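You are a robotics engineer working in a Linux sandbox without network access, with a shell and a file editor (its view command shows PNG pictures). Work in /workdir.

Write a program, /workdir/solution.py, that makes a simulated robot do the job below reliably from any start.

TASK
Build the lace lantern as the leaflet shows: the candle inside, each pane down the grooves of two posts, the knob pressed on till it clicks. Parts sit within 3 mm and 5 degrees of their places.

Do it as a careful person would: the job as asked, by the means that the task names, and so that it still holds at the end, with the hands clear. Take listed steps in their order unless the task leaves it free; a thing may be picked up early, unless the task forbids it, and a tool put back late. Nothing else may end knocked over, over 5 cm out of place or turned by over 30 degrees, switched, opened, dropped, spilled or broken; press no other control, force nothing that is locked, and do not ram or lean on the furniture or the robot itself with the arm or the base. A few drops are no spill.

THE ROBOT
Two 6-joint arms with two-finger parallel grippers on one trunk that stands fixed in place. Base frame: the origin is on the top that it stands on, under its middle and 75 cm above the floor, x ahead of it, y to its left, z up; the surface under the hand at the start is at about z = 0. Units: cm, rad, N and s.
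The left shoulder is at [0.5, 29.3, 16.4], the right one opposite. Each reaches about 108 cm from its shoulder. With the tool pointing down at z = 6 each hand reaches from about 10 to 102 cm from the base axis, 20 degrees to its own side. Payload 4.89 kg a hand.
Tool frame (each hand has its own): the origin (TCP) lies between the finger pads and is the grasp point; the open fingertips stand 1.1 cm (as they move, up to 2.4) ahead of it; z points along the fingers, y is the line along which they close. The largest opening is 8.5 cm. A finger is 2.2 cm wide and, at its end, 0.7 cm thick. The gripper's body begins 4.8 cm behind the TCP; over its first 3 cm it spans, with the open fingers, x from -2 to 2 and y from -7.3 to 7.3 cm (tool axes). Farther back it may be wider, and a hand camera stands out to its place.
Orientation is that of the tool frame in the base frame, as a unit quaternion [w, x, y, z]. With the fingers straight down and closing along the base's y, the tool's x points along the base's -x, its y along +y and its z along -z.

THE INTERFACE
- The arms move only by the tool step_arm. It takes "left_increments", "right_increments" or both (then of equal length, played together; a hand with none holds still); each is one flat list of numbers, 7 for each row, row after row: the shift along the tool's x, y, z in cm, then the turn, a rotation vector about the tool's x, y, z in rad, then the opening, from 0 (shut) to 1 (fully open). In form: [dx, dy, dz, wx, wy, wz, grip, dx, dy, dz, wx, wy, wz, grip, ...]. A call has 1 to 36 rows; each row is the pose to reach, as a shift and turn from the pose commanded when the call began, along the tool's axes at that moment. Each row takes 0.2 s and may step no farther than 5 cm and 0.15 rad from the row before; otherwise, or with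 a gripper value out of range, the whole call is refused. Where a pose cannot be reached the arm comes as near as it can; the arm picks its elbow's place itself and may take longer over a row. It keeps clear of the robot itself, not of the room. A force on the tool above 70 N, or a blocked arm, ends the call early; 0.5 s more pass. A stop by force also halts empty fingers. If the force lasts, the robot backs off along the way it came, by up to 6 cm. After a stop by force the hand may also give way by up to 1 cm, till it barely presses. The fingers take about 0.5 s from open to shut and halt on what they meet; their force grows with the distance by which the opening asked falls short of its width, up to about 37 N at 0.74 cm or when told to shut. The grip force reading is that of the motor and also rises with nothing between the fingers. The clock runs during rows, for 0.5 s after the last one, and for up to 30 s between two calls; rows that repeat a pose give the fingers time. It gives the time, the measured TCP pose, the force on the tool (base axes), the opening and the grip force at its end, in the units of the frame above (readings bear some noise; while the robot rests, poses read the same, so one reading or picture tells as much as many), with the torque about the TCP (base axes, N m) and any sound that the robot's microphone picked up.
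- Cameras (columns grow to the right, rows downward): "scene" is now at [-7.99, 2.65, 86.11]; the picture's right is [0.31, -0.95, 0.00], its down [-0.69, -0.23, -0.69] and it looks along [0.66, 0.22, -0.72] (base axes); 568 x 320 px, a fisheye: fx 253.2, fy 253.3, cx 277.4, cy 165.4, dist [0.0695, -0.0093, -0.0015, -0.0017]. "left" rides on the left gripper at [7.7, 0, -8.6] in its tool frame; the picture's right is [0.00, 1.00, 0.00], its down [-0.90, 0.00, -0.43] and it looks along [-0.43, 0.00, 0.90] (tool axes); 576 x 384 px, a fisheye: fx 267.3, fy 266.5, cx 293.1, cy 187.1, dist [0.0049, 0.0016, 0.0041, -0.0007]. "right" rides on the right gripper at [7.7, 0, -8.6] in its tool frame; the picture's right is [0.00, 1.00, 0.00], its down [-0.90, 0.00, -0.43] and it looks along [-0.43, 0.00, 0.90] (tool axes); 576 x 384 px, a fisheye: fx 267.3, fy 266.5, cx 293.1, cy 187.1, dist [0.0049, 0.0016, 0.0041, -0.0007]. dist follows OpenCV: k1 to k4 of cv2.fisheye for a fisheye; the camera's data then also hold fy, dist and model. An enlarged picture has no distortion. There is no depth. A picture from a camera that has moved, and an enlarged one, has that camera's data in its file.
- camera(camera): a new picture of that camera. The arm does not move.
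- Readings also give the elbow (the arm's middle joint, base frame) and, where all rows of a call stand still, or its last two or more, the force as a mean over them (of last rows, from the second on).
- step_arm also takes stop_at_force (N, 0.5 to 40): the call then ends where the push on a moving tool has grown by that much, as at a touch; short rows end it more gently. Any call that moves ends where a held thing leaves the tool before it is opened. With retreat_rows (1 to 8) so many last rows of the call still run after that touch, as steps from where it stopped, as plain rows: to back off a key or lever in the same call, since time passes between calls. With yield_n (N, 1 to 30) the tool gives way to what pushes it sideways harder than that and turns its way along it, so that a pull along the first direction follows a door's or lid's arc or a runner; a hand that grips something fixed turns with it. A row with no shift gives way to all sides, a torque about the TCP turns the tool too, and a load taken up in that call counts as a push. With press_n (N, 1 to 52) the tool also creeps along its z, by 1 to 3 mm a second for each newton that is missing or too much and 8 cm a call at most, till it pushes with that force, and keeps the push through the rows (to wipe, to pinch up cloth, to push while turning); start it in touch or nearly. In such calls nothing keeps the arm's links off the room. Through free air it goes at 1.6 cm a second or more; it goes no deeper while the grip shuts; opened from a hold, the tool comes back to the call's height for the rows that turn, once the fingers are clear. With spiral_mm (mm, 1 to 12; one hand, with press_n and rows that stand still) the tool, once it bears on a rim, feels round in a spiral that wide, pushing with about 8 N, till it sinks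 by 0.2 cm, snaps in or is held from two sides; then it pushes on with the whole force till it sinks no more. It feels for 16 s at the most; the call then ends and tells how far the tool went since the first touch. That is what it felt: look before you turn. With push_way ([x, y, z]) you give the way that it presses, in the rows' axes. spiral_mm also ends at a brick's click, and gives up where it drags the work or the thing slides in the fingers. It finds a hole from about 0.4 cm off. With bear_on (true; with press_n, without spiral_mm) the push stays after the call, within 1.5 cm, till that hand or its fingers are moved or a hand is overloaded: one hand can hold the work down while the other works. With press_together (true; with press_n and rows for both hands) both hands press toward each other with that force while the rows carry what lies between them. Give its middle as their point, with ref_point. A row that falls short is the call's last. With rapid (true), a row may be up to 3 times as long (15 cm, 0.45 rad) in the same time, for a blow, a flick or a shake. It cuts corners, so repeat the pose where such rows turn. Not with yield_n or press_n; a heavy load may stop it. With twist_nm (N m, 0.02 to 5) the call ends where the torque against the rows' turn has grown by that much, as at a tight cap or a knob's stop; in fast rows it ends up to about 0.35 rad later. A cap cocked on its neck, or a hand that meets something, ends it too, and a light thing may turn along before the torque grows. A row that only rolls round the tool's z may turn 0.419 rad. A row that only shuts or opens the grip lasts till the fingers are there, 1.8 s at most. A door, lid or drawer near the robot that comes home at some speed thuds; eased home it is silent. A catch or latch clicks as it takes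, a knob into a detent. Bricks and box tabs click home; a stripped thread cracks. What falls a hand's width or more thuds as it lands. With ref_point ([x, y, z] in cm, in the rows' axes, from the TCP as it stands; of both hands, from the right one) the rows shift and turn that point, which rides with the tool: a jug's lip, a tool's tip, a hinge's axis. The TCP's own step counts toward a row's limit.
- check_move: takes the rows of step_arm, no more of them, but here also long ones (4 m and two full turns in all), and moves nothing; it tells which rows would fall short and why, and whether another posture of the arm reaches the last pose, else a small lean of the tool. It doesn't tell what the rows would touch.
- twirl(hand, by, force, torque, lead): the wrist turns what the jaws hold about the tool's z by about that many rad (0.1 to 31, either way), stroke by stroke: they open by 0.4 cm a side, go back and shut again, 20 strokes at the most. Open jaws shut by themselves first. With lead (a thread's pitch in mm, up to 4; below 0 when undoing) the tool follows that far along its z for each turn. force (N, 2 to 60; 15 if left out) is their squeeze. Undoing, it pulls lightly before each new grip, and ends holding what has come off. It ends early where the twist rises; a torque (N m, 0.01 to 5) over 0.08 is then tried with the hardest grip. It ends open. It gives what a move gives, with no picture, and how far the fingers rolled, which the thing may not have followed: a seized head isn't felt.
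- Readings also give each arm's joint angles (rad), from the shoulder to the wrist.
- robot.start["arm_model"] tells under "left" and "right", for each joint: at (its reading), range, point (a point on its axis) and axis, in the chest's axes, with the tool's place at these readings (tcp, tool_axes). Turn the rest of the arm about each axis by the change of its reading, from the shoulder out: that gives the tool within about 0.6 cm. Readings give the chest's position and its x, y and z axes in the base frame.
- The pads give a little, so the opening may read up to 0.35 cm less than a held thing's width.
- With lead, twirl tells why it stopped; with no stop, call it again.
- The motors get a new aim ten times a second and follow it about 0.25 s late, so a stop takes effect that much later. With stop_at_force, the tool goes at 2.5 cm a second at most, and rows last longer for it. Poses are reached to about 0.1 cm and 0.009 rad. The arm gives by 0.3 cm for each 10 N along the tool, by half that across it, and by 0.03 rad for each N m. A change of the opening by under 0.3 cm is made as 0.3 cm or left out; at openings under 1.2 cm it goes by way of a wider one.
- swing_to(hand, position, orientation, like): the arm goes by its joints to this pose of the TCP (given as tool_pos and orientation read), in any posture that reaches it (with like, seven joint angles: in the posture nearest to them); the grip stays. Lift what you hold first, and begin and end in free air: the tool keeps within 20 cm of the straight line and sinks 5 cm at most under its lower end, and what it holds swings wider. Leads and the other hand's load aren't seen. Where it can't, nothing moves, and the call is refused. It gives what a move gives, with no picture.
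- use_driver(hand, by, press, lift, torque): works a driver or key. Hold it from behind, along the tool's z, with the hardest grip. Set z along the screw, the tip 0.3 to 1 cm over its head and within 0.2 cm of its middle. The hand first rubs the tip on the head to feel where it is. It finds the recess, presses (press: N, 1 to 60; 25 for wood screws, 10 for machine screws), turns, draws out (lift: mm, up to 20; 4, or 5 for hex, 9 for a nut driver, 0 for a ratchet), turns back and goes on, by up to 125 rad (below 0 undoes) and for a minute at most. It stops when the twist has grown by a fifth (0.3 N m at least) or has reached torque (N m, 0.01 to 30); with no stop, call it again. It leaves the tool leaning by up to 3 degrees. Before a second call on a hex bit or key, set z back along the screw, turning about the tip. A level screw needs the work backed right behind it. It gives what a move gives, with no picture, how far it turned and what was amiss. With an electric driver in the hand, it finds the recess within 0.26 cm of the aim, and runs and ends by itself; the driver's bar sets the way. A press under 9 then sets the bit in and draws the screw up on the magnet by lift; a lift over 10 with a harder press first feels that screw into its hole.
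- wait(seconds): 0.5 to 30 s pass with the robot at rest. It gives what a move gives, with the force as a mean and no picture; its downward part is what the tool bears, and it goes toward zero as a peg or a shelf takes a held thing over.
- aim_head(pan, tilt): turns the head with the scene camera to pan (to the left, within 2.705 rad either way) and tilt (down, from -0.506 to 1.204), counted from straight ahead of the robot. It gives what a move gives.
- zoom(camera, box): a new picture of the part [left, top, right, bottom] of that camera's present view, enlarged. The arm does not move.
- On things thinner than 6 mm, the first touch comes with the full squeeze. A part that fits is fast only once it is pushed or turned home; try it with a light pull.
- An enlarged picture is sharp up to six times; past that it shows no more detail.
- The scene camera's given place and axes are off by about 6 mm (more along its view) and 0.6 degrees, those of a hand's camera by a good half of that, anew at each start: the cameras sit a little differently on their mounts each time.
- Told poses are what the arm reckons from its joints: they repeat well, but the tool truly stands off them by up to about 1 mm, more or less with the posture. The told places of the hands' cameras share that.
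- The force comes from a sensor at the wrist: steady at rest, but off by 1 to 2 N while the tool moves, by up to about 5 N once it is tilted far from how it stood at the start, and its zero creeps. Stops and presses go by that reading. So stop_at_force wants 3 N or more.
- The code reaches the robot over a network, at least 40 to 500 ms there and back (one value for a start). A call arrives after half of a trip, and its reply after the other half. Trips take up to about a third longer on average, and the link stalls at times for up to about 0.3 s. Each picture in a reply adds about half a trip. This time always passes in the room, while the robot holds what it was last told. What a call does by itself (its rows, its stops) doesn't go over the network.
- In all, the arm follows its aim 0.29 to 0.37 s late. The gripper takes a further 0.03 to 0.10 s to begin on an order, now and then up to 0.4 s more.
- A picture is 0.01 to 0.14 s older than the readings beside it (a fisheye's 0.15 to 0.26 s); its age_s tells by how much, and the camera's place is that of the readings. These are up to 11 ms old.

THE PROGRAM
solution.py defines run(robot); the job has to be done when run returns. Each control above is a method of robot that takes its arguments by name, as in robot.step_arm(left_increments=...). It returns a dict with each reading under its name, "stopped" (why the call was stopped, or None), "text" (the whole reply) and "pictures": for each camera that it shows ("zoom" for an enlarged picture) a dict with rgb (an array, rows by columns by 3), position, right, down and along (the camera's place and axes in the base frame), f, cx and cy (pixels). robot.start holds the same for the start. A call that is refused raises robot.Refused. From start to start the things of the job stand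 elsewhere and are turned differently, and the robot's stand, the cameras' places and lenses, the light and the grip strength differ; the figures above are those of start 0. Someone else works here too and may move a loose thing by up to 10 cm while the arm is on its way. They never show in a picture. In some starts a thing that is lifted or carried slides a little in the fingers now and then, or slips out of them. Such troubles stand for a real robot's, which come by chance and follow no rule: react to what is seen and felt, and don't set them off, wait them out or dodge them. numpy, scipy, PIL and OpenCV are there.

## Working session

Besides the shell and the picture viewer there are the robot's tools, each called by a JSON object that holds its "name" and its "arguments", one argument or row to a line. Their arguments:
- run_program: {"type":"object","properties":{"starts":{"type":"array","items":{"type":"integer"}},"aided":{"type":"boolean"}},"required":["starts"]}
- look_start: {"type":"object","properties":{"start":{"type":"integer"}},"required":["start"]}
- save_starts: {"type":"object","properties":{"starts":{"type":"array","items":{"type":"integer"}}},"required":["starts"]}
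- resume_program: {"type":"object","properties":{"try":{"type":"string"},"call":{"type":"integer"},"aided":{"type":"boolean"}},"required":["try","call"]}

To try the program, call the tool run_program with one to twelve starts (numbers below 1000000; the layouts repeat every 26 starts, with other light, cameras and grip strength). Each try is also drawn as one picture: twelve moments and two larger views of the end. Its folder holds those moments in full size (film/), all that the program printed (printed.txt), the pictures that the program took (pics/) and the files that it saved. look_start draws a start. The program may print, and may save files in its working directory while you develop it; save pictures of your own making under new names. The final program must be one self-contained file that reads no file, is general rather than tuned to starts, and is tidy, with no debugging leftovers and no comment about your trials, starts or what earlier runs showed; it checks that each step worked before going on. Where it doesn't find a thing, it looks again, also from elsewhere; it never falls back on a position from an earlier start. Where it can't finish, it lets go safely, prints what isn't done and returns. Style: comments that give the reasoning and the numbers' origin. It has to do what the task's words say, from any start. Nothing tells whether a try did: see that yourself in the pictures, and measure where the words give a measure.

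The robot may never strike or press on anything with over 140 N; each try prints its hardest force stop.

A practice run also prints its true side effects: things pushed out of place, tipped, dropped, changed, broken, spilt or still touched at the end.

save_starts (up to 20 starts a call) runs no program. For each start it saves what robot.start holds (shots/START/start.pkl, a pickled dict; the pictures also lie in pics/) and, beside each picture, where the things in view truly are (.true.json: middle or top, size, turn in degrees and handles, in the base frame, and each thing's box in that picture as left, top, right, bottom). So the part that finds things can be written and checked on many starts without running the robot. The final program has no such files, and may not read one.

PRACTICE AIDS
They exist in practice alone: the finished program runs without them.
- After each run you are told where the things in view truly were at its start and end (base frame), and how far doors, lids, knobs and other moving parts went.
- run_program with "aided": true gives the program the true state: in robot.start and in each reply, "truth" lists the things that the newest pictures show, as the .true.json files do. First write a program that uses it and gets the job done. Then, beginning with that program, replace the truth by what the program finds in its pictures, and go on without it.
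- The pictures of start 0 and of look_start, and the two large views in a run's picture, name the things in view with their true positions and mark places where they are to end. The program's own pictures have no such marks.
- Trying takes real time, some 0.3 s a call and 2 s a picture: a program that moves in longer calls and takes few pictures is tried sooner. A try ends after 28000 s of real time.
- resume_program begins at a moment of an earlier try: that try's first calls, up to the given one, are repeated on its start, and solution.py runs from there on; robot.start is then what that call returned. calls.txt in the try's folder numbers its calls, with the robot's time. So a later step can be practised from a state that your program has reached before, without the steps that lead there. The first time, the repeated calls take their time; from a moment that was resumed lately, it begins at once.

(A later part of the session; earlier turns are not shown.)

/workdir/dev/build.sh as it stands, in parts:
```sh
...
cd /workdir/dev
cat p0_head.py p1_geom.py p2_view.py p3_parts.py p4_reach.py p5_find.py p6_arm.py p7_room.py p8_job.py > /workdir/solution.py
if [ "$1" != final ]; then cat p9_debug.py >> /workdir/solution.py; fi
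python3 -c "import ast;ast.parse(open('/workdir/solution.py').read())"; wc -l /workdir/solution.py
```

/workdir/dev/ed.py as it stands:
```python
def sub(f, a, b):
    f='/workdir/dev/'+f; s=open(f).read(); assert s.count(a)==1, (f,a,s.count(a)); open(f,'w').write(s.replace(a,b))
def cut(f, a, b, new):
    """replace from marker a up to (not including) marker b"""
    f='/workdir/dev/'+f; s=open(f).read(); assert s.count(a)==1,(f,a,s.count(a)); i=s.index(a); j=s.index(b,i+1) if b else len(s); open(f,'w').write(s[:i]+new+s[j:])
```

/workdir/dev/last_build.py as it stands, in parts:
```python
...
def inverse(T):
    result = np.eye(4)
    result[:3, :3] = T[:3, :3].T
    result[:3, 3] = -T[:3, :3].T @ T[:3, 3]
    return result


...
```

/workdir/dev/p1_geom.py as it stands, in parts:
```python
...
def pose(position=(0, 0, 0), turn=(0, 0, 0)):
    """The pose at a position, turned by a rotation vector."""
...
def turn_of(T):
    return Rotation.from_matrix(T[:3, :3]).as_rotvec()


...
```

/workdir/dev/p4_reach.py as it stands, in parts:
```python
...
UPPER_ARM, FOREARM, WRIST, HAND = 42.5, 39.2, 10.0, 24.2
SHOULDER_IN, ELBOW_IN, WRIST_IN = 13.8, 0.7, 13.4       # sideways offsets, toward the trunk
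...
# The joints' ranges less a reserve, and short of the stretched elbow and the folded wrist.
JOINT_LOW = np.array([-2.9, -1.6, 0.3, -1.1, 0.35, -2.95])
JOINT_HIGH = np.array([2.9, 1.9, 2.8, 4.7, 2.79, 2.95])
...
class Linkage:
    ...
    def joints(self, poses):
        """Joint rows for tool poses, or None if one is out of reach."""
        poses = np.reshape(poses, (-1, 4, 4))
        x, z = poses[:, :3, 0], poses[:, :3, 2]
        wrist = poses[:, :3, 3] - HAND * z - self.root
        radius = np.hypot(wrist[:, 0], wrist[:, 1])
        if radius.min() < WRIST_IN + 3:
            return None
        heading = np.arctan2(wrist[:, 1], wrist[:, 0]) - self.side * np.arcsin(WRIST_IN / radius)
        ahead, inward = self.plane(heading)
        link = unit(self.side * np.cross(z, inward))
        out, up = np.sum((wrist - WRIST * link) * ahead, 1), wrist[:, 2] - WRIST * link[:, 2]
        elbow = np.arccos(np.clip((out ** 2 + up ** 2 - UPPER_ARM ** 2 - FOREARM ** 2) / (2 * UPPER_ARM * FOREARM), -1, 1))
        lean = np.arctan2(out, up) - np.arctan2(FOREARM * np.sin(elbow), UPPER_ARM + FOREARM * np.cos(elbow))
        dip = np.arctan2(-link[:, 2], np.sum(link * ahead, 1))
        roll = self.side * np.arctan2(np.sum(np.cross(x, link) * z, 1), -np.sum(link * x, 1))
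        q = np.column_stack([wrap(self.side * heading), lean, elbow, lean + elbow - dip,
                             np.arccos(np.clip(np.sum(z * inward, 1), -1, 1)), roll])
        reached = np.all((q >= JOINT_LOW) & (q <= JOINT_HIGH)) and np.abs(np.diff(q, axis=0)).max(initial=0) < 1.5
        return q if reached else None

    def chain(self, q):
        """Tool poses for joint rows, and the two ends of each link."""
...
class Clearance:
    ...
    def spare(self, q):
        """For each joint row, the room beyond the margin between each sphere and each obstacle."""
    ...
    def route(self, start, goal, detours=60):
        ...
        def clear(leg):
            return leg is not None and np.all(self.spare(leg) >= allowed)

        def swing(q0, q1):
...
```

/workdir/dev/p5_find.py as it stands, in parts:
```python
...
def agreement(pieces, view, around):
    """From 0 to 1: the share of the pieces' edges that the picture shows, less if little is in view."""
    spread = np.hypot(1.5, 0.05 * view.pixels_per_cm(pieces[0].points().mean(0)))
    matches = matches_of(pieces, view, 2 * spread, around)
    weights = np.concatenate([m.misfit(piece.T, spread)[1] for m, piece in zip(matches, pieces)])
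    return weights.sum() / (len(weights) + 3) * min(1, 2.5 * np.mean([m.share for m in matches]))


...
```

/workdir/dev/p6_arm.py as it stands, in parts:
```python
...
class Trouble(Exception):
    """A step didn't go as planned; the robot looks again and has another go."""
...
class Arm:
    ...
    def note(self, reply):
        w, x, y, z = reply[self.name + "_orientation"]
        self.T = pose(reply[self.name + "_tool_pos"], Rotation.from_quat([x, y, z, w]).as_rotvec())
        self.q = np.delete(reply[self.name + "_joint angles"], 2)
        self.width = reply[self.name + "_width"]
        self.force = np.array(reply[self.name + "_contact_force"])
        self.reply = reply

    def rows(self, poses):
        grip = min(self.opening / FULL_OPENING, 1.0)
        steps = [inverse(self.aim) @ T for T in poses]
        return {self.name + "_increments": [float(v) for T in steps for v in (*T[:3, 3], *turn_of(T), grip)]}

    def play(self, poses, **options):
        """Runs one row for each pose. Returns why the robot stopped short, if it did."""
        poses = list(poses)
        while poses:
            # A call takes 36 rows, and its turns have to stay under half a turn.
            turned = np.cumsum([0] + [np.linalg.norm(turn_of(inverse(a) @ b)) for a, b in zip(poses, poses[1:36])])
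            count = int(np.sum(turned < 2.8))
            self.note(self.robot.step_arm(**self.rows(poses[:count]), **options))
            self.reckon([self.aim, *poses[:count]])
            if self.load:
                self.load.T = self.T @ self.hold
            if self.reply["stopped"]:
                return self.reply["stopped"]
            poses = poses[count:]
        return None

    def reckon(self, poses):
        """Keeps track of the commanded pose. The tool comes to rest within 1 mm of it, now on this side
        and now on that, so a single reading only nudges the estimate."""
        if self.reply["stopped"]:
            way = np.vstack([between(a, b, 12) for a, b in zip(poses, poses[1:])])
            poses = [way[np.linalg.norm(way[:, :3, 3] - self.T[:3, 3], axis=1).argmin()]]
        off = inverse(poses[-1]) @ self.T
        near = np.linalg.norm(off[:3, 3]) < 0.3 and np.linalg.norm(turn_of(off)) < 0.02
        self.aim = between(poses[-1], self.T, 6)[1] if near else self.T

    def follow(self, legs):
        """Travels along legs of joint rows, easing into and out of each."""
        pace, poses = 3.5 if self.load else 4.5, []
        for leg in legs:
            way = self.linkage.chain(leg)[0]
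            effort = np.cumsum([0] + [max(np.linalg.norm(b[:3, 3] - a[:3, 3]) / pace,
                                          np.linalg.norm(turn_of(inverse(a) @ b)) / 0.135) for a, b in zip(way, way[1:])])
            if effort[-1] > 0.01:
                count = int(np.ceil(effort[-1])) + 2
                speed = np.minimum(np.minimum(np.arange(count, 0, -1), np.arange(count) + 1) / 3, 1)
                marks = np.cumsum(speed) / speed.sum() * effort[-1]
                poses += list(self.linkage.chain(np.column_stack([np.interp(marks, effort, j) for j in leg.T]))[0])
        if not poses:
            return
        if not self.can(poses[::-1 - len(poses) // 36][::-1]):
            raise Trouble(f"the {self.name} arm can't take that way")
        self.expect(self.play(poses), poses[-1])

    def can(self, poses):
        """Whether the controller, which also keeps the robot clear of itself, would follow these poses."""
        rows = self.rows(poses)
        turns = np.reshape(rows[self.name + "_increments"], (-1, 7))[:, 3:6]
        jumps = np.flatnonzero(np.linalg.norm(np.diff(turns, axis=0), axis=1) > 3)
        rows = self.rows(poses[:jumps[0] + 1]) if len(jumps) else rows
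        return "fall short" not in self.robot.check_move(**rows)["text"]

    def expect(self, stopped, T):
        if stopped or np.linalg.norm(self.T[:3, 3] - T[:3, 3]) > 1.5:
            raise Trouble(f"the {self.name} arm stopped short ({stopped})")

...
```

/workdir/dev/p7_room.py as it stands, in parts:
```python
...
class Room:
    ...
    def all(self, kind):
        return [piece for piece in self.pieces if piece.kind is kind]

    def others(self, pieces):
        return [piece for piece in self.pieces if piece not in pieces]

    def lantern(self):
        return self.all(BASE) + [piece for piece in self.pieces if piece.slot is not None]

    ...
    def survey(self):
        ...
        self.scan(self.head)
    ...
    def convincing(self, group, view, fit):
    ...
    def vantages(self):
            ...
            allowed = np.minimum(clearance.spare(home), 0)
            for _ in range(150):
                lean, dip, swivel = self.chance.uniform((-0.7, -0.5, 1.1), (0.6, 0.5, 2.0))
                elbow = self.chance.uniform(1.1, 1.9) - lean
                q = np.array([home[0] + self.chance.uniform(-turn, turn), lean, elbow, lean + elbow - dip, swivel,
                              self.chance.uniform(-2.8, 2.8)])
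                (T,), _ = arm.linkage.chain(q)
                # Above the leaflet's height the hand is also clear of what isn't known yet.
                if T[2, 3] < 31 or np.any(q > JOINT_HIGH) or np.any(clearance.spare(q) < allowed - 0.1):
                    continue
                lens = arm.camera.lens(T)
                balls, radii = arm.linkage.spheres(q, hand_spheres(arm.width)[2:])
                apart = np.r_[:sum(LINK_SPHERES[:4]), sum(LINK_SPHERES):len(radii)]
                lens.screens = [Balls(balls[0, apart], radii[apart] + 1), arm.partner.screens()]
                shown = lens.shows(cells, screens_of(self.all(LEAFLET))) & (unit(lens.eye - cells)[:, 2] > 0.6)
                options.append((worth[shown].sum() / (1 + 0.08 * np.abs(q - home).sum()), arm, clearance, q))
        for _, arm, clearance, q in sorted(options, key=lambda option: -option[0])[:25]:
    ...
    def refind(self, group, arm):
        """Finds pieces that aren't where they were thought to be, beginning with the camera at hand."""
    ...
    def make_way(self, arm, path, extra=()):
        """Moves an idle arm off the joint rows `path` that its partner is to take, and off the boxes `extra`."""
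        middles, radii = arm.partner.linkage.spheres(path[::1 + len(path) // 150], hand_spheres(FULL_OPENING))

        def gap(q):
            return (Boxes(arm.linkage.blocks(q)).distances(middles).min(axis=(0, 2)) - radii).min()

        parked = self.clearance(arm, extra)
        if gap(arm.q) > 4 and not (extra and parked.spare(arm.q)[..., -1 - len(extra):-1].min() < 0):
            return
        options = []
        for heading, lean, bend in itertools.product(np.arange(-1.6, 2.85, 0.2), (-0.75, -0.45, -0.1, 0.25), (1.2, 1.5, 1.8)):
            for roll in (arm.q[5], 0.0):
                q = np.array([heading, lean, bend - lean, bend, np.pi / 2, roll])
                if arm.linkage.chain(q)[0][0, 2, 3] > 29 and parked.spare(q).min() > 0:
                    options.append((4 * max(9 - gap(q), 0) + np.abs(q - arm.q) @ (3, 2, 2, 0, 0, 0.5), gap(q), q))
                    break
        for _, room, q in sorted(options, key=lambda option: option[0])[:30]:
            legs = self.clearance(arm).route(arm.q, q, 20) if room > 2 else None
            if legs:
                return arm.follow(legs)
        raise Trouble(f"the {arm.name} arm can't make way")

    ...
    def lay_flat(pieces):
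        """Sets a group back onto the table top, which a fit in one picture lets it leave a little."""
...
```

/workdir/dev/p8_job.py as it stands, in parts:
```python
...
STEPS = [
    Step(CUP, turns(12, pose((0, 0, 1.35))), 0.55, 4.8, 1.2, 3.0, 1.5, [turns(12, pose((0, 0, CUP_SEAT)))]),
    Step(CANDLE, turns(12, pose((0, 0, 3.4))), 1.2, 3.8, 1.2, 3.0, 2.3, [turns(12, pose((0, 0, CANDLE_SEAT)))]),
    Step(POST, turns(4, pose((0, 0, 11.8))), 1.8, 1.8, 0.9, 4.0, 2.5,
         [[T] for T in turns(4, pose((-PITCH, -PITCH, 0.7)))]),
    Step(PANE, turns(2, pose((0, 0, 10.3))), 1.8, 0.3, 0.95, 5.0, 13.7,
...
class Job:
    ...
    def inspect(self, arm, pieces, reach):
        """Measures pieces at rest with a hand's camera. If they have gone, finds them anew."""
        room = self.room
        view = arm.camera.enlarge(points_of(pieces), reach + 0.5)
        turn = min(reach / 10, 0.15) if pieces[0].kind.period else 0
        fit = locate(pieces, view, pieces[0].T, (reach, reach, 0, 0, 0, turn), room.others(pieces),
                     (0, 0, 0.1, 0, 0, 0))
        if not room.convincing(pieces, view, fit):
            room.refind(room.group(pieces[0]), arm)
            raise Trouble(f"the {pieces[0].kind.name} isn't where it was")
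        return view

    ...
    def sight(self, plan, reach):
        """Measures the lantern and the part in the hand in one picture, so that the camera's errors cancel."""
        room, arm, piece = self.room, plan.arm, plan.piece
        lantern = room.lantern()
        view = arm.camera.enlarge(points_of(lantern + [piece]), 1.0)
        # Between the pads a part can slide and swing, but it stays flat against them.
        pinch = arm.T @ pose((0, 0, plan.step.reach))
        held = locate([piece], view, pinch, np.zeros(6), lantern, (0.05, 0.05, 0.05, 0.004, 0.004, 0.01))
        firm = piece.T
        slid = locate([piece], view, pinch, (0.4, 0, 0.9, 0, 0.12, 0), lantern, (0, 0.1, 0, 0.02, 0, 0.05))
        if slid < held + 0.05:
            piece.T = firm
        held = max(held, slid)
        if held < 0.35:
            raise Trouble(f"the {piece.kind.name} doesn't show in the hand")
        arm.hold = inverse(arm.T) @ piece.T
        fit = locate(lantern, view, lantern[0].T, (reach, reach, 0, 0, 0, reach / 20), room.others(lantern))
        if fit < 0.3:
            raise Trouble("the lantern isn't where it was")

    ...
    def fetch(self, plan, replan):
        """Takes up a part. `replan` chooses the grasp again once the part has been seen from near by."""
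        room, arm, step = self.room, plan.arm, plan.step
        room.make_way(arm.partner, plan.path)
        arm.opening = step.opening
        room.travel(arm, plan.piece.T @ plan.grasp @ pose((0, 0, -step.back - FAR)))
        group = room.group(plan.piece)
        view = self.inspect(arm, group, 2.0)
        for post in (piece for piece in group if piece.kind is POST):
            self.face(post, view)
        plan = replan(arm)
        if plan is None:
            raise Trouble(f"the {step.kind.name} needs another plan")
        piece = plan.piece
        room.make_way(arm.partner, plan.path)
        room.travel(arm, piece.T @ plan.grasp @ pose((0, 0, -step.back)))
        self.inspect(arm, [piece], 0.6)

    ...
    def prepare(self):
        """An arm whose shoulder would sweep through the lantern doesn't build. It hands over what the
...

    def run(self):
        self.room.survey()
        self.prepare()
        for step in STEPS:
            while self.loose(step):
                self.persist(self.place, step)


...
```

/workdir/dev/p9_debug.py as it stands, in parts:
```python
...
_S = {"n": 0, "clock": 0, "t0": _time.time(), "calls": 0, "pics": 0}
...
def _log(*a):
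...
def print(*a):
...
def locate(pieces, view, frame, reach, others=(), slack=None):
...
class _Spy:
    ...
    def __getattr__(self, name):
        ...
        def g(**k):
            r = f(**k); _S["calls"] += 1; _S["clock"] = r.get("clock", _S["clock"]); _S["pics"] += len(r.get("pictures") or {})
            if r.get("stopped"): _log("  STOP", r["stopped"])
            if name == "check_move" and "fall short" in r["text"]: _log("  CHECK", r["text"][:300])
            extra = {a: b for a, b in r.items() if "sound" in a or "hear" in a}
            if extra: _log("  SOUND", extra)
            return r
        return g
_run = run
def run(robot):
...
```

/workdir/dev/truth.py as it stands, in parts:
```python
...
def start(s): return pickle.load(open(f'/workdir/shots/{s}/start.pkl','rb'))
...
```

```bash
cd /workdir/dev && python3 - <<'EOF'
from ed import *
# posture family
sub('p4_reach.py','''        radius = np.hypot(wrist[:, 0], wrist[:, 1])
        if radius.min() < WRIST_IN + 3:
            return None
''','''        radius = np.hypot(wrist[:, 0], wrist[:, 1])
        if radius.min() < WRIST_IN:
            return None
''')
sub('p4_reach.py','''        reached = np.all((q >= JOINT_LOW) & (q <= JOINT_HIGH)) and np.abs(np.diff(q, axis=0)).max(initial=0) < 1.5
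        return q if reached else None
''','''        return q if self.sound(q) and np.abs(np.diff(q, axis=0)).max(initial=0) < 1.5 else None

    @staticmethod
    def sound(q):
        """Whether joint rows keep within their ranges and the wrist well ahead of the shoulder's axis:
        over that axis, the controller may flip the arm into another posture."""
        _, lean, elbow, pitch = np.reshape(q, (-1, 6)).T[:4]
        ahead = UPPER_ARM * np.sin(lean) + FOREARM * np.sin(lean + elbow) + WRIST * np.cos(lean + elbow - pitch)
        return np.all((q >= JOINT_LOW) & (q <= JOINT_HIGH)) and ahead.min() > 10
''')
sub('p4_reach.py','JOINT_LOW = np.array([-2.9, -1.6,','JOINT_LOW = np.array([-2.9, -1.0,')
sub('p4_reach.py','''            return leg is not None and np.all(self.spare(leg) >= allowed)
''','''            return leg is not None and self.linkage.sound(leg[1:] if len(leg) > 1 else leg) and np.all(self.spare(leg) >= allowed)
''')
sub('p7_room.py','if T[2, 3] < 31 or np.any(q > JOINT_HIGH) or np.any(','if T[2, 3] < 31 or not arm.linkage.sound(q) or np.any(')
sub('p7_room.py','if arm.linkage.chain(q)[0][0, 2, 3] > 29 and parked','if arm.linkage.chain(q)[0][0, 2, 3] > 29 and arm.linkage.sound(q) and parked')
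# follow: check every call
cut('p6_arm.py','    def play(self','    def reckon(','''    def play(self, poses, checked=False, **options):
        """Runs one row for each pose. Returns why the robot stopped short, if it did."""
        poses = list(poses)
        while poses:
            # A call takes 36 rows, and its turns have to stay under half a turn.
            turned = np.cumsum([0] + [np.linalg.norm(turn_of(inverse(a) @ b)) for a, b in zip(poses, poses[1:36])])
            count = int(np.sum(turned < 2.8))
            if checked and not self.can(poses[:count]):
                raise Trouble(f"the {self.name} arm can't take that way")
            self.note(self.robot.step_arm(**self.rows(poses[:count]), **options))
            self.reckon([self.aim, *poses[:count]])
            if self.load:
                self.load.T = self.T @ self.hold
            if self.reply["stopped"]:
                return self.reply["stopped"]
            poses = poses[count:]
        return None

''')
cut('p6_arm.py','    def follow(self','    def can(','''    def follow(self, legs):
        """Travels along legs of joint rows, easing into and out of each."""
        pace, poses = 3.5 if self.load else 4.5, []
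        for leg in legs:
            way = self.linkage.chain(leg)[0]
            # Rows needed: within the limits of 5 cm and 0.15 rad, and with no joint turning much faster.
            effort = np.cumsum([0] + [max(np.linalg.norm(b[:3, 3] - a[:3, 3]) / pace,
                                          np.linalg.norm(turn_of(inverse(a) @ b)) / 0.135, np.abs(turn).max() / 0.16)
                                      for a, b, turn in zip(way, way[1:], np.diff(leg, axis=0))])
            if effort[-1] > 0.01:
                count = int(np.ceil(effort[-1])) + 2
                speed = np.minimum(np.minimum(np.arange(count, 0, -1), np.arange(count) + 1) / 3, 1)
                marks = np.cumsum(speed) / speed.sum() * effort[-1]
                poses += list(self.linkage.chain(np.column_stack([np.interp(marks, effort, j) for j in leg.T]))[0])
        if poses:
            self.expect(self.play(poses, checked=True), poses[-1])

''')
# agreement, follow-up
sub('p5_find.py','''    return weights.sum() / (len(weights) + 3) * min(1, 2.5 * np.mean([m.share for m in matches]))
''','''    in_view = max(2.5 * np.mean([m.share for m in matches]), len(weights) / 120)
    return weights.sum() / (len(weights) + 3) * min(1, in_view)


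def follow_up(pieces, view, frame, play, reach, others, slack=None):
    """Like locate, for pieces that most likely lie within `play` of where they were. Few edges in view
    can fit in more than one way, so a pose farther off only counts if it fits clearly better."""
    stayed = locate(pieces, view, frame, np.zeros(6), others, play)
    poses = [piece.T for piece in pieces]
    moved = locate(pieces, view, frame, reach, others, slack)
    if moved > stayed + 0.06:
        return moved
    for piece, T in zip(pieces, poses):
        piece.T = T
    return stayed
''')
cut('p8_job.py','        held = locate([piece], view, pinch, np.zeros(6)','        if held < 0.35','''        held = follow_up([piece], view, pinch, (0.05, 0.05, 0.05, 0.004, 0.004, 0.01), (0.4, 0, 0.9, 0, 0.12, 0), lantern,
                         (0, 0.1, 0, 0.02, 0, 0.05))
''')
sub('p8_job.py','''        fit = locate(lantern, view, lantern[0].T, (reach, reach, 0, 0, 0, reach / 20), room.others(lantern))
        if fit < 0.3:''','''        fit = follow_up(lantern, view, lantern[0].T, (0.08, 0.08, 0, 0, 0, 0.004), (reach, reach, 0, 0, 0, reach / 20),
                        room.others(lantern))
        if fit < 0.35:''')
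sub('p8_job.py','''        if not room.convincing(pieces, view, fit):
            room.refind(room.group''','''        if fit < 0.55 and not room.convincing(pieces, view, fit):
            room.refind(room.group''')
sub('p8_job.py','''        view = self.inspect(arm, group, 2.0)
''','''        view = self.inspect(arm, group, 2.0)
        room.lay_flat(group)
''')
sub('p8_job.py','''    def run(self):
        self.room.survey()
        self.prepare()
        for step''','''    def run(self):
        self.room.survey()
        self.prepare()
        self.build()

    def build(self):
        for step''')
s=open('p9_debug.py').read()
s=s.replace('''            extra = {a: b for a, b in r.items() if "sound" in a or "hear" in a}
            if extra: _log("  SOUND", extra)
''','''            extra = {a: b for a, b in r.items() if not a.startswith(("left_", "right_", "chest", "head pan", "left joints", "right joints")) and a not in ("stopped", "text", "clock", "pictures", "truth")}
            if extra: _log("  EXTRA", extra)
''')
a=s.index('_run = run')
s=s[:a]+'''class _P(_pk.Pickler):
    def persistent_id(self, o):
        if isinstance(o, _Spy): return ("robot",)
        if isinstance(o, Kind): return ("kind", o.name)
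        if isinstance(o, Step): return ("step", o.kind.name)
        if isinstance(o, type) and globals().get(o.__name__) is o and o.__module__ == Job.__module__: return ("cls", o.__name__)
        if isinstance(o, np.ndarray) and o.ndim == 3 and o.shape[2] == 3 and o.size > 1e5: return ("img",)
class _U(_pk.Unpickler):
    def persistent_load(self, p):
        if p[0] == "kind": return next(k for k in globals().values() if isinstance(k, Kind) and k.name == p[1])
        if p[0] == "step": return next(k for k in STEPS if k.kind.name == p[1])
        return self.robot if p[0] == "robot" else None if p[0] == "img" else globals()[p[1]]
_place = Job.place
def _pl(self, step):
    with open(f"state_{_S['calls']}.pkl", "wb") as f: _P(f).dump(self)
    _log(f"STATE {step.kind.name}")
    return _place(self, step)
Job.place = _pl
_run = run
def run(robot):
    try:
        if robot.start["clock"] > 0:
            name, call = open("/workdir/dev/resume.txt").read().split()
            u = _U(open(f"/workdir/runs/{name}/state_{call}.pkl", "rb")); u.robot = _Spy(robot); _S["calls"] = int(call)
            job = u.load()
            Job.run = lambda self: job.build()
            Job.__init__ = lambda self, robot: self.__dict__.update(job.__dict__)
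        _run(_Spy(robot))
    except Exception: print(_tb.format_exc())
    print("END real", round(_time.time() - _S["t0"]), "cpu", round(_time.process_time()), "pics", _S["pics"])
'''
open('p9_debug.py','w').write(s)
EOF
./build.sh; python3 t_plan.py
```

```text
1788 /workdir/solution.py
0 [ 84. -57.] 10 lr cuR0.25 caR0.25 poR poR poR poR paR paR paR paR frR roR knR 2s
1 [ 88. -59.] 12 lr cuR0.25 caR poR poR poR poR paR paR paR paR frR roR knL 2s
2 [ 84. -63.] 11 lr cuR caR poR poR poR poR paR paR paR paR frR roR knR 2s
3 [ 80. -59.] 10 l cuL0.25 caL0.25 poL poL poL0.25 poL0.25 paL paL paL0.25 paL0.50 frL roL0.25 knL 1s
4 [ 87. -58.] 11 lr cuR0.25 caR poR poR poR poR0.25 paR paR paR paR frR roR knR0.25 2s
5 [ 89. -67.] 11 lr cuR caR poR poR poR poR paR paR paR paR frR roR knR 2s
6 [ 90. -69.] 11 l caL poL poL poL poL paL paL paL paL frL knL0.25 | cup [9.3 3.8] -> right [ 41. -10.] lean 0.50 | roof [ 30.1 -59. ] -> right [26.  27.5] lean 0.00 5s
7 [ 86. -59.] 10 lr cuR0.25 caR poR poR poR poR paR paR paR paR frR roR knL 2s
8 [ 91. -70.] 11 l cuL caL poL poL poL poL paL paL paL paL frL roL0.50 knL0.25 1s
9 [ 85. -64.] 11 lr cuR0.25 caR poR poR poR poR paR paR paR paL0.50 frL roR knR0.50 2s
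10 [ 86. -57.] 11 lr cuR0.25 caR poR poR poR poR paR paR paR paL frL roR knR 2s
11 [ 81. -61.] 11 lr cuR0.25 caR poR poR poR poR paR paR paR0.25 paL frL roL knL0.25 2s
12 [ 83. -64.] 10 lr cuR caR poR poR poR poR paR paR paR paR frR roR knR 2s
13 [ 85. -52.] 11 lr cuR0.25 caR0.25 poR poR poR poR paR paR paR paR frR roR0.25 knR 2s
14 [ 87. -64.] 11 lr cuR caR0.25 poR poR poR poR paR paR paR paR frR roR knR0.25 2s
15 [ 87. -57.] 12 l cuL caL poL poL poL poL0.25 paL paL paL paL frL roL0.50 knL0.50 1s
16 [ 83. -57.] 11 lr cuL0.25 caL0.25 poL poL poL poL paL paL paL paL frL roL knL 2s
17 [ 85. -66.] 10 lr cuR caR poR poR poR poR paR paR paR paR frR roR knR0.25 2s
18 [ 86. -57.] 11 lr cuR caR0.25 poR poR poR poR paR paR paR paR frR roR knR0.25 2s
19 [ 80. -58.] 12 lr cuR caR0.25 poR poR poR poR paR paR paR paL frL roL knL0.50 2s
20 [ 86. -57.] 12 lr cuR caR poR poR poR poR paR paR paR paR frR roR knR 2s
21 [ 83. -57.] 10 lr cuR0.25 caL poL poL poL poR paR paR paR paR frR roR knR 2s
22 [ 88. -66.] 11 l cuL caL poL poL poL poL paL paL paL paL frL roL0.50 knL0.50 1s
23 [ 85. -55.] 12 lr cuR caR0.25 poR poR poR poR paR paR paR paR frR roR knR0.25 2s
24 [ 81. -63.] 11 lr cuL caL0.25 poL poL poL poL paL paL paL paL frL roR knR0.25 2s
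25 [ 76. -58.] 10 lr cuL caR0.50 poR poR poR poR paR paR paR paR frR roR knR 2s
```

{"name": "run_program", "arguments": {
  "starts": [2,3,5,7,9,10]
}}

```text
start 2: the program ran to its end; ended at 429 s after 255 calls; force stops 0; side effects: none; picture: runs/018_start2/film.png
truly, at the start (base frame, cm): lantern base middle [30.5, -11.3, 1.1], turned -79.0 degrees; candle cup middle [24.2, 26.6, 0.9], turned 2.0 degrees; flameless candle middle [12.9, 27.2, 3.2], turned 18.0 degrees; corner post middle [16.6, 12.0, 8.0], turned -107.0 degrees; lace pane middle [26.5, -30.1, 6.6], turned -79.0 degrees; corner post middle [22.3, 10.3, 8.0], turned -17.0 degrees; lace pane middle [30.9, -29.3, 6.6], turned -79.0 degrees; corner post middle [14.8, 6.3, 8.0], turned -107.0 degrees; lace pane middle [35.3, -28.4, 6.6], turned -79.0 degrees; corner post middle [20.6, 4.5, 8.0], turned 163.0 degrees; lace pane middle [39.7, -27.6, 6.6], turned -79.0 degrees; top frame middle [39.4, 11.0, 0.6], turned -77.0 degrees; lantern roof middle [32.4, -54.4, 3.5], turned -127.0 degrees; roof knob middle [7.9, -17.0, 1.6], turned -172.0 degrees; leaflet middle [62.2, -13.8, 13.3], turned -75.0 degrees; pane rack middle [33.1, -28.9, 1.5], turned -79.0 degrees
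truly, at the end (base frame, cm): lantern base middle [30.5, -11.3, 1.1], turned -79.0 degrees; candle cup middle [30.5, -11.3, 2.5], turned -17.0 degrees; flameless candle middle [30.5, -11.2, 5.6], turned -31.0 degrees; corner post middle [26.4, -17.4, 8.0], turned 11.0 degrees; lace pane middle [31.6, -16.4, 8.2], turned -169.0 degrees; corner post middle [24.4, -7.1, 8.0], turned -79.0 degrees; lace pane middle [29.5, -6.0, 8.2], turned 12.0 degrees; corner post middle [34.8, -4.9, 8.0], turned -169.0 degrees; lace pane middle [35.8, -10.3, 8.2], turned -80.0 degrees; corner post middle [36.7, -15.4, 8.0], turned 101.0 degrees; lace pane middle [25.4, -12.3, 8.2], turned -79.0 degrees; top frame middle [35.7, -4.1, 10.1], turned -56.0 degrees; lantern roof middle [32.4, -54.4, 3.5], turned -127.0 degrees; roof knob middle [7.9, -17.0, 1.6], turned -172.0 degrees; pane rack middle [33.1, -28.9, 1.5], turned -79.0 degrees; leaflet middle [62.2, -13.8, 13.3], turned -75.0 degrees
Trying again: the right arm stopped short (stopped in row 17 (right hand): the held thing left the tool; the commanded pose is now the measured one).
Not done: the right arm stopped short (stopped in row 17 (right hand): the held thing left the tool; the commanded pose is now the measured one).
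END real 255 cpu 22 pics 70

start 3: the program ran to its end; ended at 595 s after 347 calls; force stops 0; side effects: none; picture: runs/018_start3/film.png
truly, at the start (base frame, cm): lantern base middle [7.7, -15.7, 1.1], turned 48.0 degrees; candle cup middle [0.8, 23.6, 0.9], turned -62.0 degrees; flameless candle middle [21.6, -3.6, 3.2], turned -98.0 degrees; corner post middle [13.4, 14.6, 8.0], turned -77.0 degrees; lace pane middle [22.7, -29.8, 6.6], turned -70.0 degrees; corner post middle [19.2, 15.9, 8.0], turned 13.0 degrees; lace pane middle [26.9, -28.3, 6.6], turned -70.0 degrees; corner post middle [14.7, 8.7, 8.0], turned -77.0 degrees; lace pane middle [31.2, -26.7, 6.6], turned -70.0 degrees; corner post middle [20.6, 10.1, 8.0], turned -167.0 degrees; lace pane middle [35.4, -25.1, 6.6], turned -70.0 degrees; top frame middle [30.7, 17.3, 0.6], turned -85.0 degrees; lantern roof middle [35.7, -47.0, 3.5], turned 88.0 degrees; roof knob middle [38.6, -18.6, 1.6], turned -121.0 degrees; leaflet middle [54.1, 3.3, 13.3], turned -78.0 degrees; pane rack middle [29.1, -27.5, 1.5], turned -70.0 degrees
truly, at the end (base frame, cm): lantern base middle [7.7, -15.7, 1.1], turned 48.0 degrees; candle cup middle [7.6, -15.7, 2.5], turned -74.0 degrees; flameless candle middle [7.6, -15.8, 5.6], turned -110.0 degrees; corner post middle [0.3, -16.1, 8.0], turned -42.0 degrees; lace pane middle [4.1, -19.5, 8.2], turned 138.0 degrees; corner post middle [8.0, -23.1, 8.0], turned 48.0 degrees; lace pane middle [11.5, -19.2, 8.2], turned -133.0 degrees; corner post middle [7.3, -8.4, 8.0], turned -132.0 degrees; lace pane middle [11.1, -11.9, 8.2], turned -43.0 degrees; corner post middle [15.0, -15.4, 8.0], turned 138.0 degrees; lace pane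 middle [3.8, -12.2, 8.2], turned -132.0 degrees; top frame middle [7.7, -15.7, 14.8], turned -132.0 degrees; lantern roof middle [7.7, -15.7, 18.1], turned 48.0 degrees; roof knob middle [7.7, -15.8, 22.2], turned -133.0 degrees; pane rack middle [29.1, -27.5, 1.5], turned -69.0 degrees; post board middle [17.0, 12.4, 1.1], turned -77.0 degrees
The lantern is built.
END real 361 cpu 32 pics 112

start 5: the program ran to its end; ended at 57 s after 47 calls; force stops 0; side effects: none; picture: runs/018_start5/film.png
truly, at the start (base frame, cm): lantern base middle [34.1, -14.8, 1.1], turned -79.0 degrees; candle cup middle [11.5, 19.9, 0.9], turned 119.0 degrees; flameless candle middle [13.9, -7.1, 3.2], turned 17.0 degrees; corner post middle [22.3, 5.6, 8.0], turned -76.0 degrees; lace pane middle [32.6, -40.1, 6.6], turned -66.0 degrees; corner post middle [28.1, 7.0, 8.0], turned 14.0 degrees; lace pane middle [36.7, -38.2, 6.6], turned -66.0 degrees; corner post middle [23.7, -0.2, 8.0], turned -76.0 degrees; lace pane middle [40.8, -36.4, 6.6], turned -66.0 degrees; corner post middle [29.6, 1.2, 8.0], turned -166.0 degrees; lace pane middle [44.9, -34.5, 6.6], turned -66.0 degrees; top frame middle [41.7, 6.0, 0.6], turned -79.0 degrees; lantern roof middle [55.2, -49.9, 3.5], turned 58.0 degrees; roof knob middle [38.5, -52.0, 1.6], turned -124.0 degrees; pane rack middle [38.8, -37.3, 1.5], turned -66.0 degrees; leaflet middle [62.0, -9.5, 13.3], turned -77.0 degrees
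truly, at the end (base frame, cm): lantern base middle [34.0, -14.8, 1.1], turned -79.0 degrees; candle cup middle [33.0, -14.9, 3.0], turned 69.0 degrees; flameless candle middle [13.9, -7.1, 3.2], turned 17.0 degrees; corner post middle [22.3, 5.6, 8.0], turned -76.0 degrees; lace pane middle [32.6, -40.1, 6.6], turned -66.0 degrees; corner post middle [28.1, 7.0, 8.0], turned 14.0 degrees; lace pane middle [36.7, -38.2, 6.6], turned -66.0 degrees; corner post middle [23.7, -0.2, 8.0], turned -76.0 degrees; lace pane middle [40.8, -36.4, 6.6], turned -66.0 degrees; corner post middle [29.6, 1.2, 8.0], turned -166.0 degrees; lace pane middle [44.9, -34.5, 6.6], turned -66.0 degrees; top frame middle [41.7, 6.0, 0.6], turned -79.0 degrees; lantern roof middle [55.2, -49.9, 3.5], turned 58.0 degrees; roof knob middle [38.5, -52.0, 1.6], turned -124.0 degrees; post board middle [25.9, 3.4, 1.1], turned -76.0 degrees; pane rack middle [38.8, -37.3, 1.5], turned -66.0 degrees
Trying again: the right arm stopped short (stopped in row 5 (right hand): the held thing left the tool; the commanded pose is now the measured one).
Not done: the right arm stopped short (stopped in row 5 (right hand): the held thing left the tool; the commanded pose is now the measured one).
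END real 41 cpu 7 pics 21

start 7: the program ran to its end; ended at 473 s after 329 calls; force stops 0; side effects: none; picture: runs/018_start7/film.png
truly, at the start (base frame, cm): lantern base middle [30.5, -4.2, 1.1], turned -79.0 degrees; candle cup middle [16.8, 29.5, 0.9], turned 104.0 degrees; flameless candle middle [13.3, -10.3, 3.2], turned 18.0 degrees; corner post middle [18.9, 16.1, 8.0], turned -59.0 degrees; lace pane middle [27.7, -25.4, 6.6], turned -76.0 degrees; corner post middle [24.1, 19.2, 8.0], turned 31.0 degrees; lace pane middle [32.1, -24.3, 6.6], turned -76.0 degrees; corner post middle [22.0, 11.0, 8.0], turned -59.0 degrees; lace pane middle [36.5, -23.2, 6.6], turned -76.0 degrees; corner post middle [27.2, 14.1, 8.0], turned -149.0 degrees; lace pane middle [40.8, -22.1, 6.6], turned -76.0 degrees; top frame middle [36.5, 30.2, 0.6], turned -110.0 degrees; lantern roof middle [39.3, -44.1, 3.5], turned -144.0 degrees; roof knob middle [8.9, -22.4, 1.6], turned -167.0 degrees; leaflet middle [59.9, 0.8, 13.3], turned -74.0 degrees; pane rack middle [34.3, -23.8, 1.5], turned -76.0 degrees
truly, at the end (base frame, cm): lantern base middle [30.5, -4.2, 1.1], turned -79.0 degrees; candle cup middle [30.5, -4.2, 2.5], turned 85.0 degrees; flameless candle middle [30.4, -4.2, 5.6], turned -1.0 degrees; corner post middle [36.7, -8.4, 8.0], turned 101.0 degrees; lace pane middle [31.5, -9.3, 8.2], turned 11.0 degrees; corner post middle [26.4, -10.3, 8.0], turned 11.0 degrees; lace pane middle [29.5, 0.9, 8.2], turned 11.0 degrees; corner post middle [24.4, -0.1, 8.0], turned -79.0 degrees; lace pane middle [25.4, -5.1, 8.2], turned -79.0 degrees; corner post middle [34.7, 1.9, 8.0], turned -169.0 degrees; lace pane middle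 [35.6, -3.2, 8.2], turned -79.0 degrees; top frame middle [30.6, -4.2, 14.8], turned -169.0 degrees; lantern roof middle [30.5, -4.3, 18.1], turned -79.0 degrees; roof knob middle [30.5, -4.3, 22.2], turned -126.0 degrees; pane rack middle [34.3, -23.8, 1.5], turned -76.0 degrees; post board middle [23.0, 15.1, 1.1], turned -59.0 degrees
The lantern is built.
END real 303 cpu 30 pics 92

start 9: the program ran to its end; ended at 536 s after 358 calls; force stops 0; side effects: none; picture: runs/018_start9/film.png
truly, at the start (base frame, cm): lantern base middle [30.5, -11.3, 1.1], turned -79.0 degrees; candle cup middle [25.9, 33.9, 0.9], turned -158.0 degrees; flameless candle middle [7.9, 27.5, 3.2], turned -157.0 degrees; corner post middle [15.1, 9.2, 8.0], turned -81.0 degrees; lace pane middle [24.0, -37.5, 6.6], turned -57.0 degrees; corner post middle [21.0, 10.1, 8.0], turned 9.0 degrees; lace pane middle [27.8, -35.1, 6.6], turned -57.0 degrees; corner post middle [16.0, 3.3, 8.0], turned -81.0 degrees; lace pane middle [31.5, -32.6, 6.6], turned -57.0 degrees; corner post middle [21.9, 4.2, 8.0], turned -171.0 degrees; lace pane middle [35.3, -30.2, 6.6], turned -57.0 degrees; top frame middle [39.4, 21.7, 0.6], turned 31.0 degrees; lantern roof middle [43.6, -42.5, 3.5], turned 70.0 degrees; roof knob middle [19.7, -48.0, 1.6], turned -13.0 degrees; leaflet middle [53.5, -8.8, 13.3], turned -88.0 degrees; pane rack middle [29.6, -33.9, 1.5], turned -57.0 degrees
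truly, at the end (base frame, cm): lantern base middle [30.5, -11.3, 1.1], turned -79.0 degrees; candle cup middle [30.6, -11.2, 2.5], turned 179.0 degrees; flameless candle middle [30.6, -11.1, 5.6], turned 154.0 degrees; corner post middle [36.6, -15.4, 8.0], turned 101.0 degrees; lace pane middle [25.4, -12.3, 8.2], turned -79.0 degrees; corner post middle [26.4, -17.4, 8.0], turned 11.0 degrees; lace pane middle [31.6, -16.4, 8.2], turned 12.0 degrees; corner post middle [24.4, -7.2, 8.0], turned -79.0 degrees; lace pane middle [35.6, -10.3, 8.2], turned -79.0 degrees; corner post middle [34.7, -5.2, 8.0], turned -169.0 degrees; lace pane middle [29.6, -6.1, 8.2], turned 11.0 degrees; top frame middle [30.5, -11.3, 14.8], turned 11.0 degrees; lantern roof middle [30.5, -11.3, 18.1], turned 101.0 degrees; roof knob middle [30.5, -11.3, 22.2], turned 90.0 degrees; leaflet middle [53.5, -8.8, 13.3], turned -88.0 degrees; post board middle [18.5, 6.7, 1.1], turned -81.0 degrees
The lantern is built.
END real 364 cpu 31 pics 92

start 10: the program ran to its end; ended at 522 s after 415 calls; force stops 0; side effects: none; picture: runs/018_start10/film.png
truly, at the start (base frame, cm): lantern base middle [30.5, -4.2, 1.1], turned -79.0 degrees; candle cup middle [19.0, 28.9, 0.9], turned -175.0 degrees; flameless candle middle [41.5, 34.0, 3.2], turned 111.0 degrees; corner post middle [12.2, 13.3, 8.0], turned -46.0 degrees; lace pane middle [17.1, -24.5, 6.6], turned -60.0 degrees; corner post middle [16.5, 17.5, 8.0], turned 44.0 degrees; lace pane middle [21.0, -22.3, 6.6], turned -60.0 degrees; corner post middle [16.4, 9.0, 8.0], turned -46.0 degrees; lace pane middle [24.9, -20.0, 6.6], turned -60.0 degrees; corner post middle [20.7, 13.2, 8.0],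 turned -136.0 degrees; lace pane middle [28.8, -17.7, 6.6], turned -60.0 degrees; top frame middle [38.2, 16.6, 0.6], turned -79.0 degrees; lantern roof middle [37.3, -42.4, 3.5], turned 120.0 degrees; roof knob middle [43.5, -22.1, 1.6], turned 140.0 degrees; leaflet middle [59.0, 4.8, 13.3], turned -84.0 degrees
truly, at the end (base frame, cm): lantern base middle [30.5, -4.2, 1.1], turned -79.0 degrees; candle cup middle [30.5, -4.2, 2.5], turned 165.0 degrees; flameless candle middle [30.5, -4.2, 5.6], turned 92.0 degrees; corner post middle [36.6, -8.3, 8.0], turned 101.0 degrees; lace pane middle [17.5, -24.3, 6.6], turned -60.0 degrees; corner post middle [26.4, -10.3, 8.0], turned 11.0 degrees; lace pane middle [29.5, 0.8, 8.2], turned 11.0 degrees; corner post middle [24.4, -0.1, 8.0], turned -79.0 degrees; lace pane middle [25.4, -5.3, 8.2], turned -79.0 degrees; corner post middle [34.6, 1.9, 8.0], turned -169.0 degrees; lace pane middle [35.5, -3.3, 8.2], turned -79.0 degrees; top frame middle [38.2, 16.6, 0.6], turned -79.0 degrees; lantern roof middle [37.3, -42.4, 3.5], turned 120.0 degrees; roof knob middle [43.5, -22.1, 1.6], turned 140.0 degrees
Trying again: the pane isn't where it was.
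Trying again: the pane isn't where it was.
Trying again: the base has been moved.
Trying again: the base has been moved.
Trying again: the base has been moved.
Trying again: the base has been moved.
Trying again: the base has been moved.
Not done: five tries at the pane failed.
END real 379 cpu 62 pics 177
```

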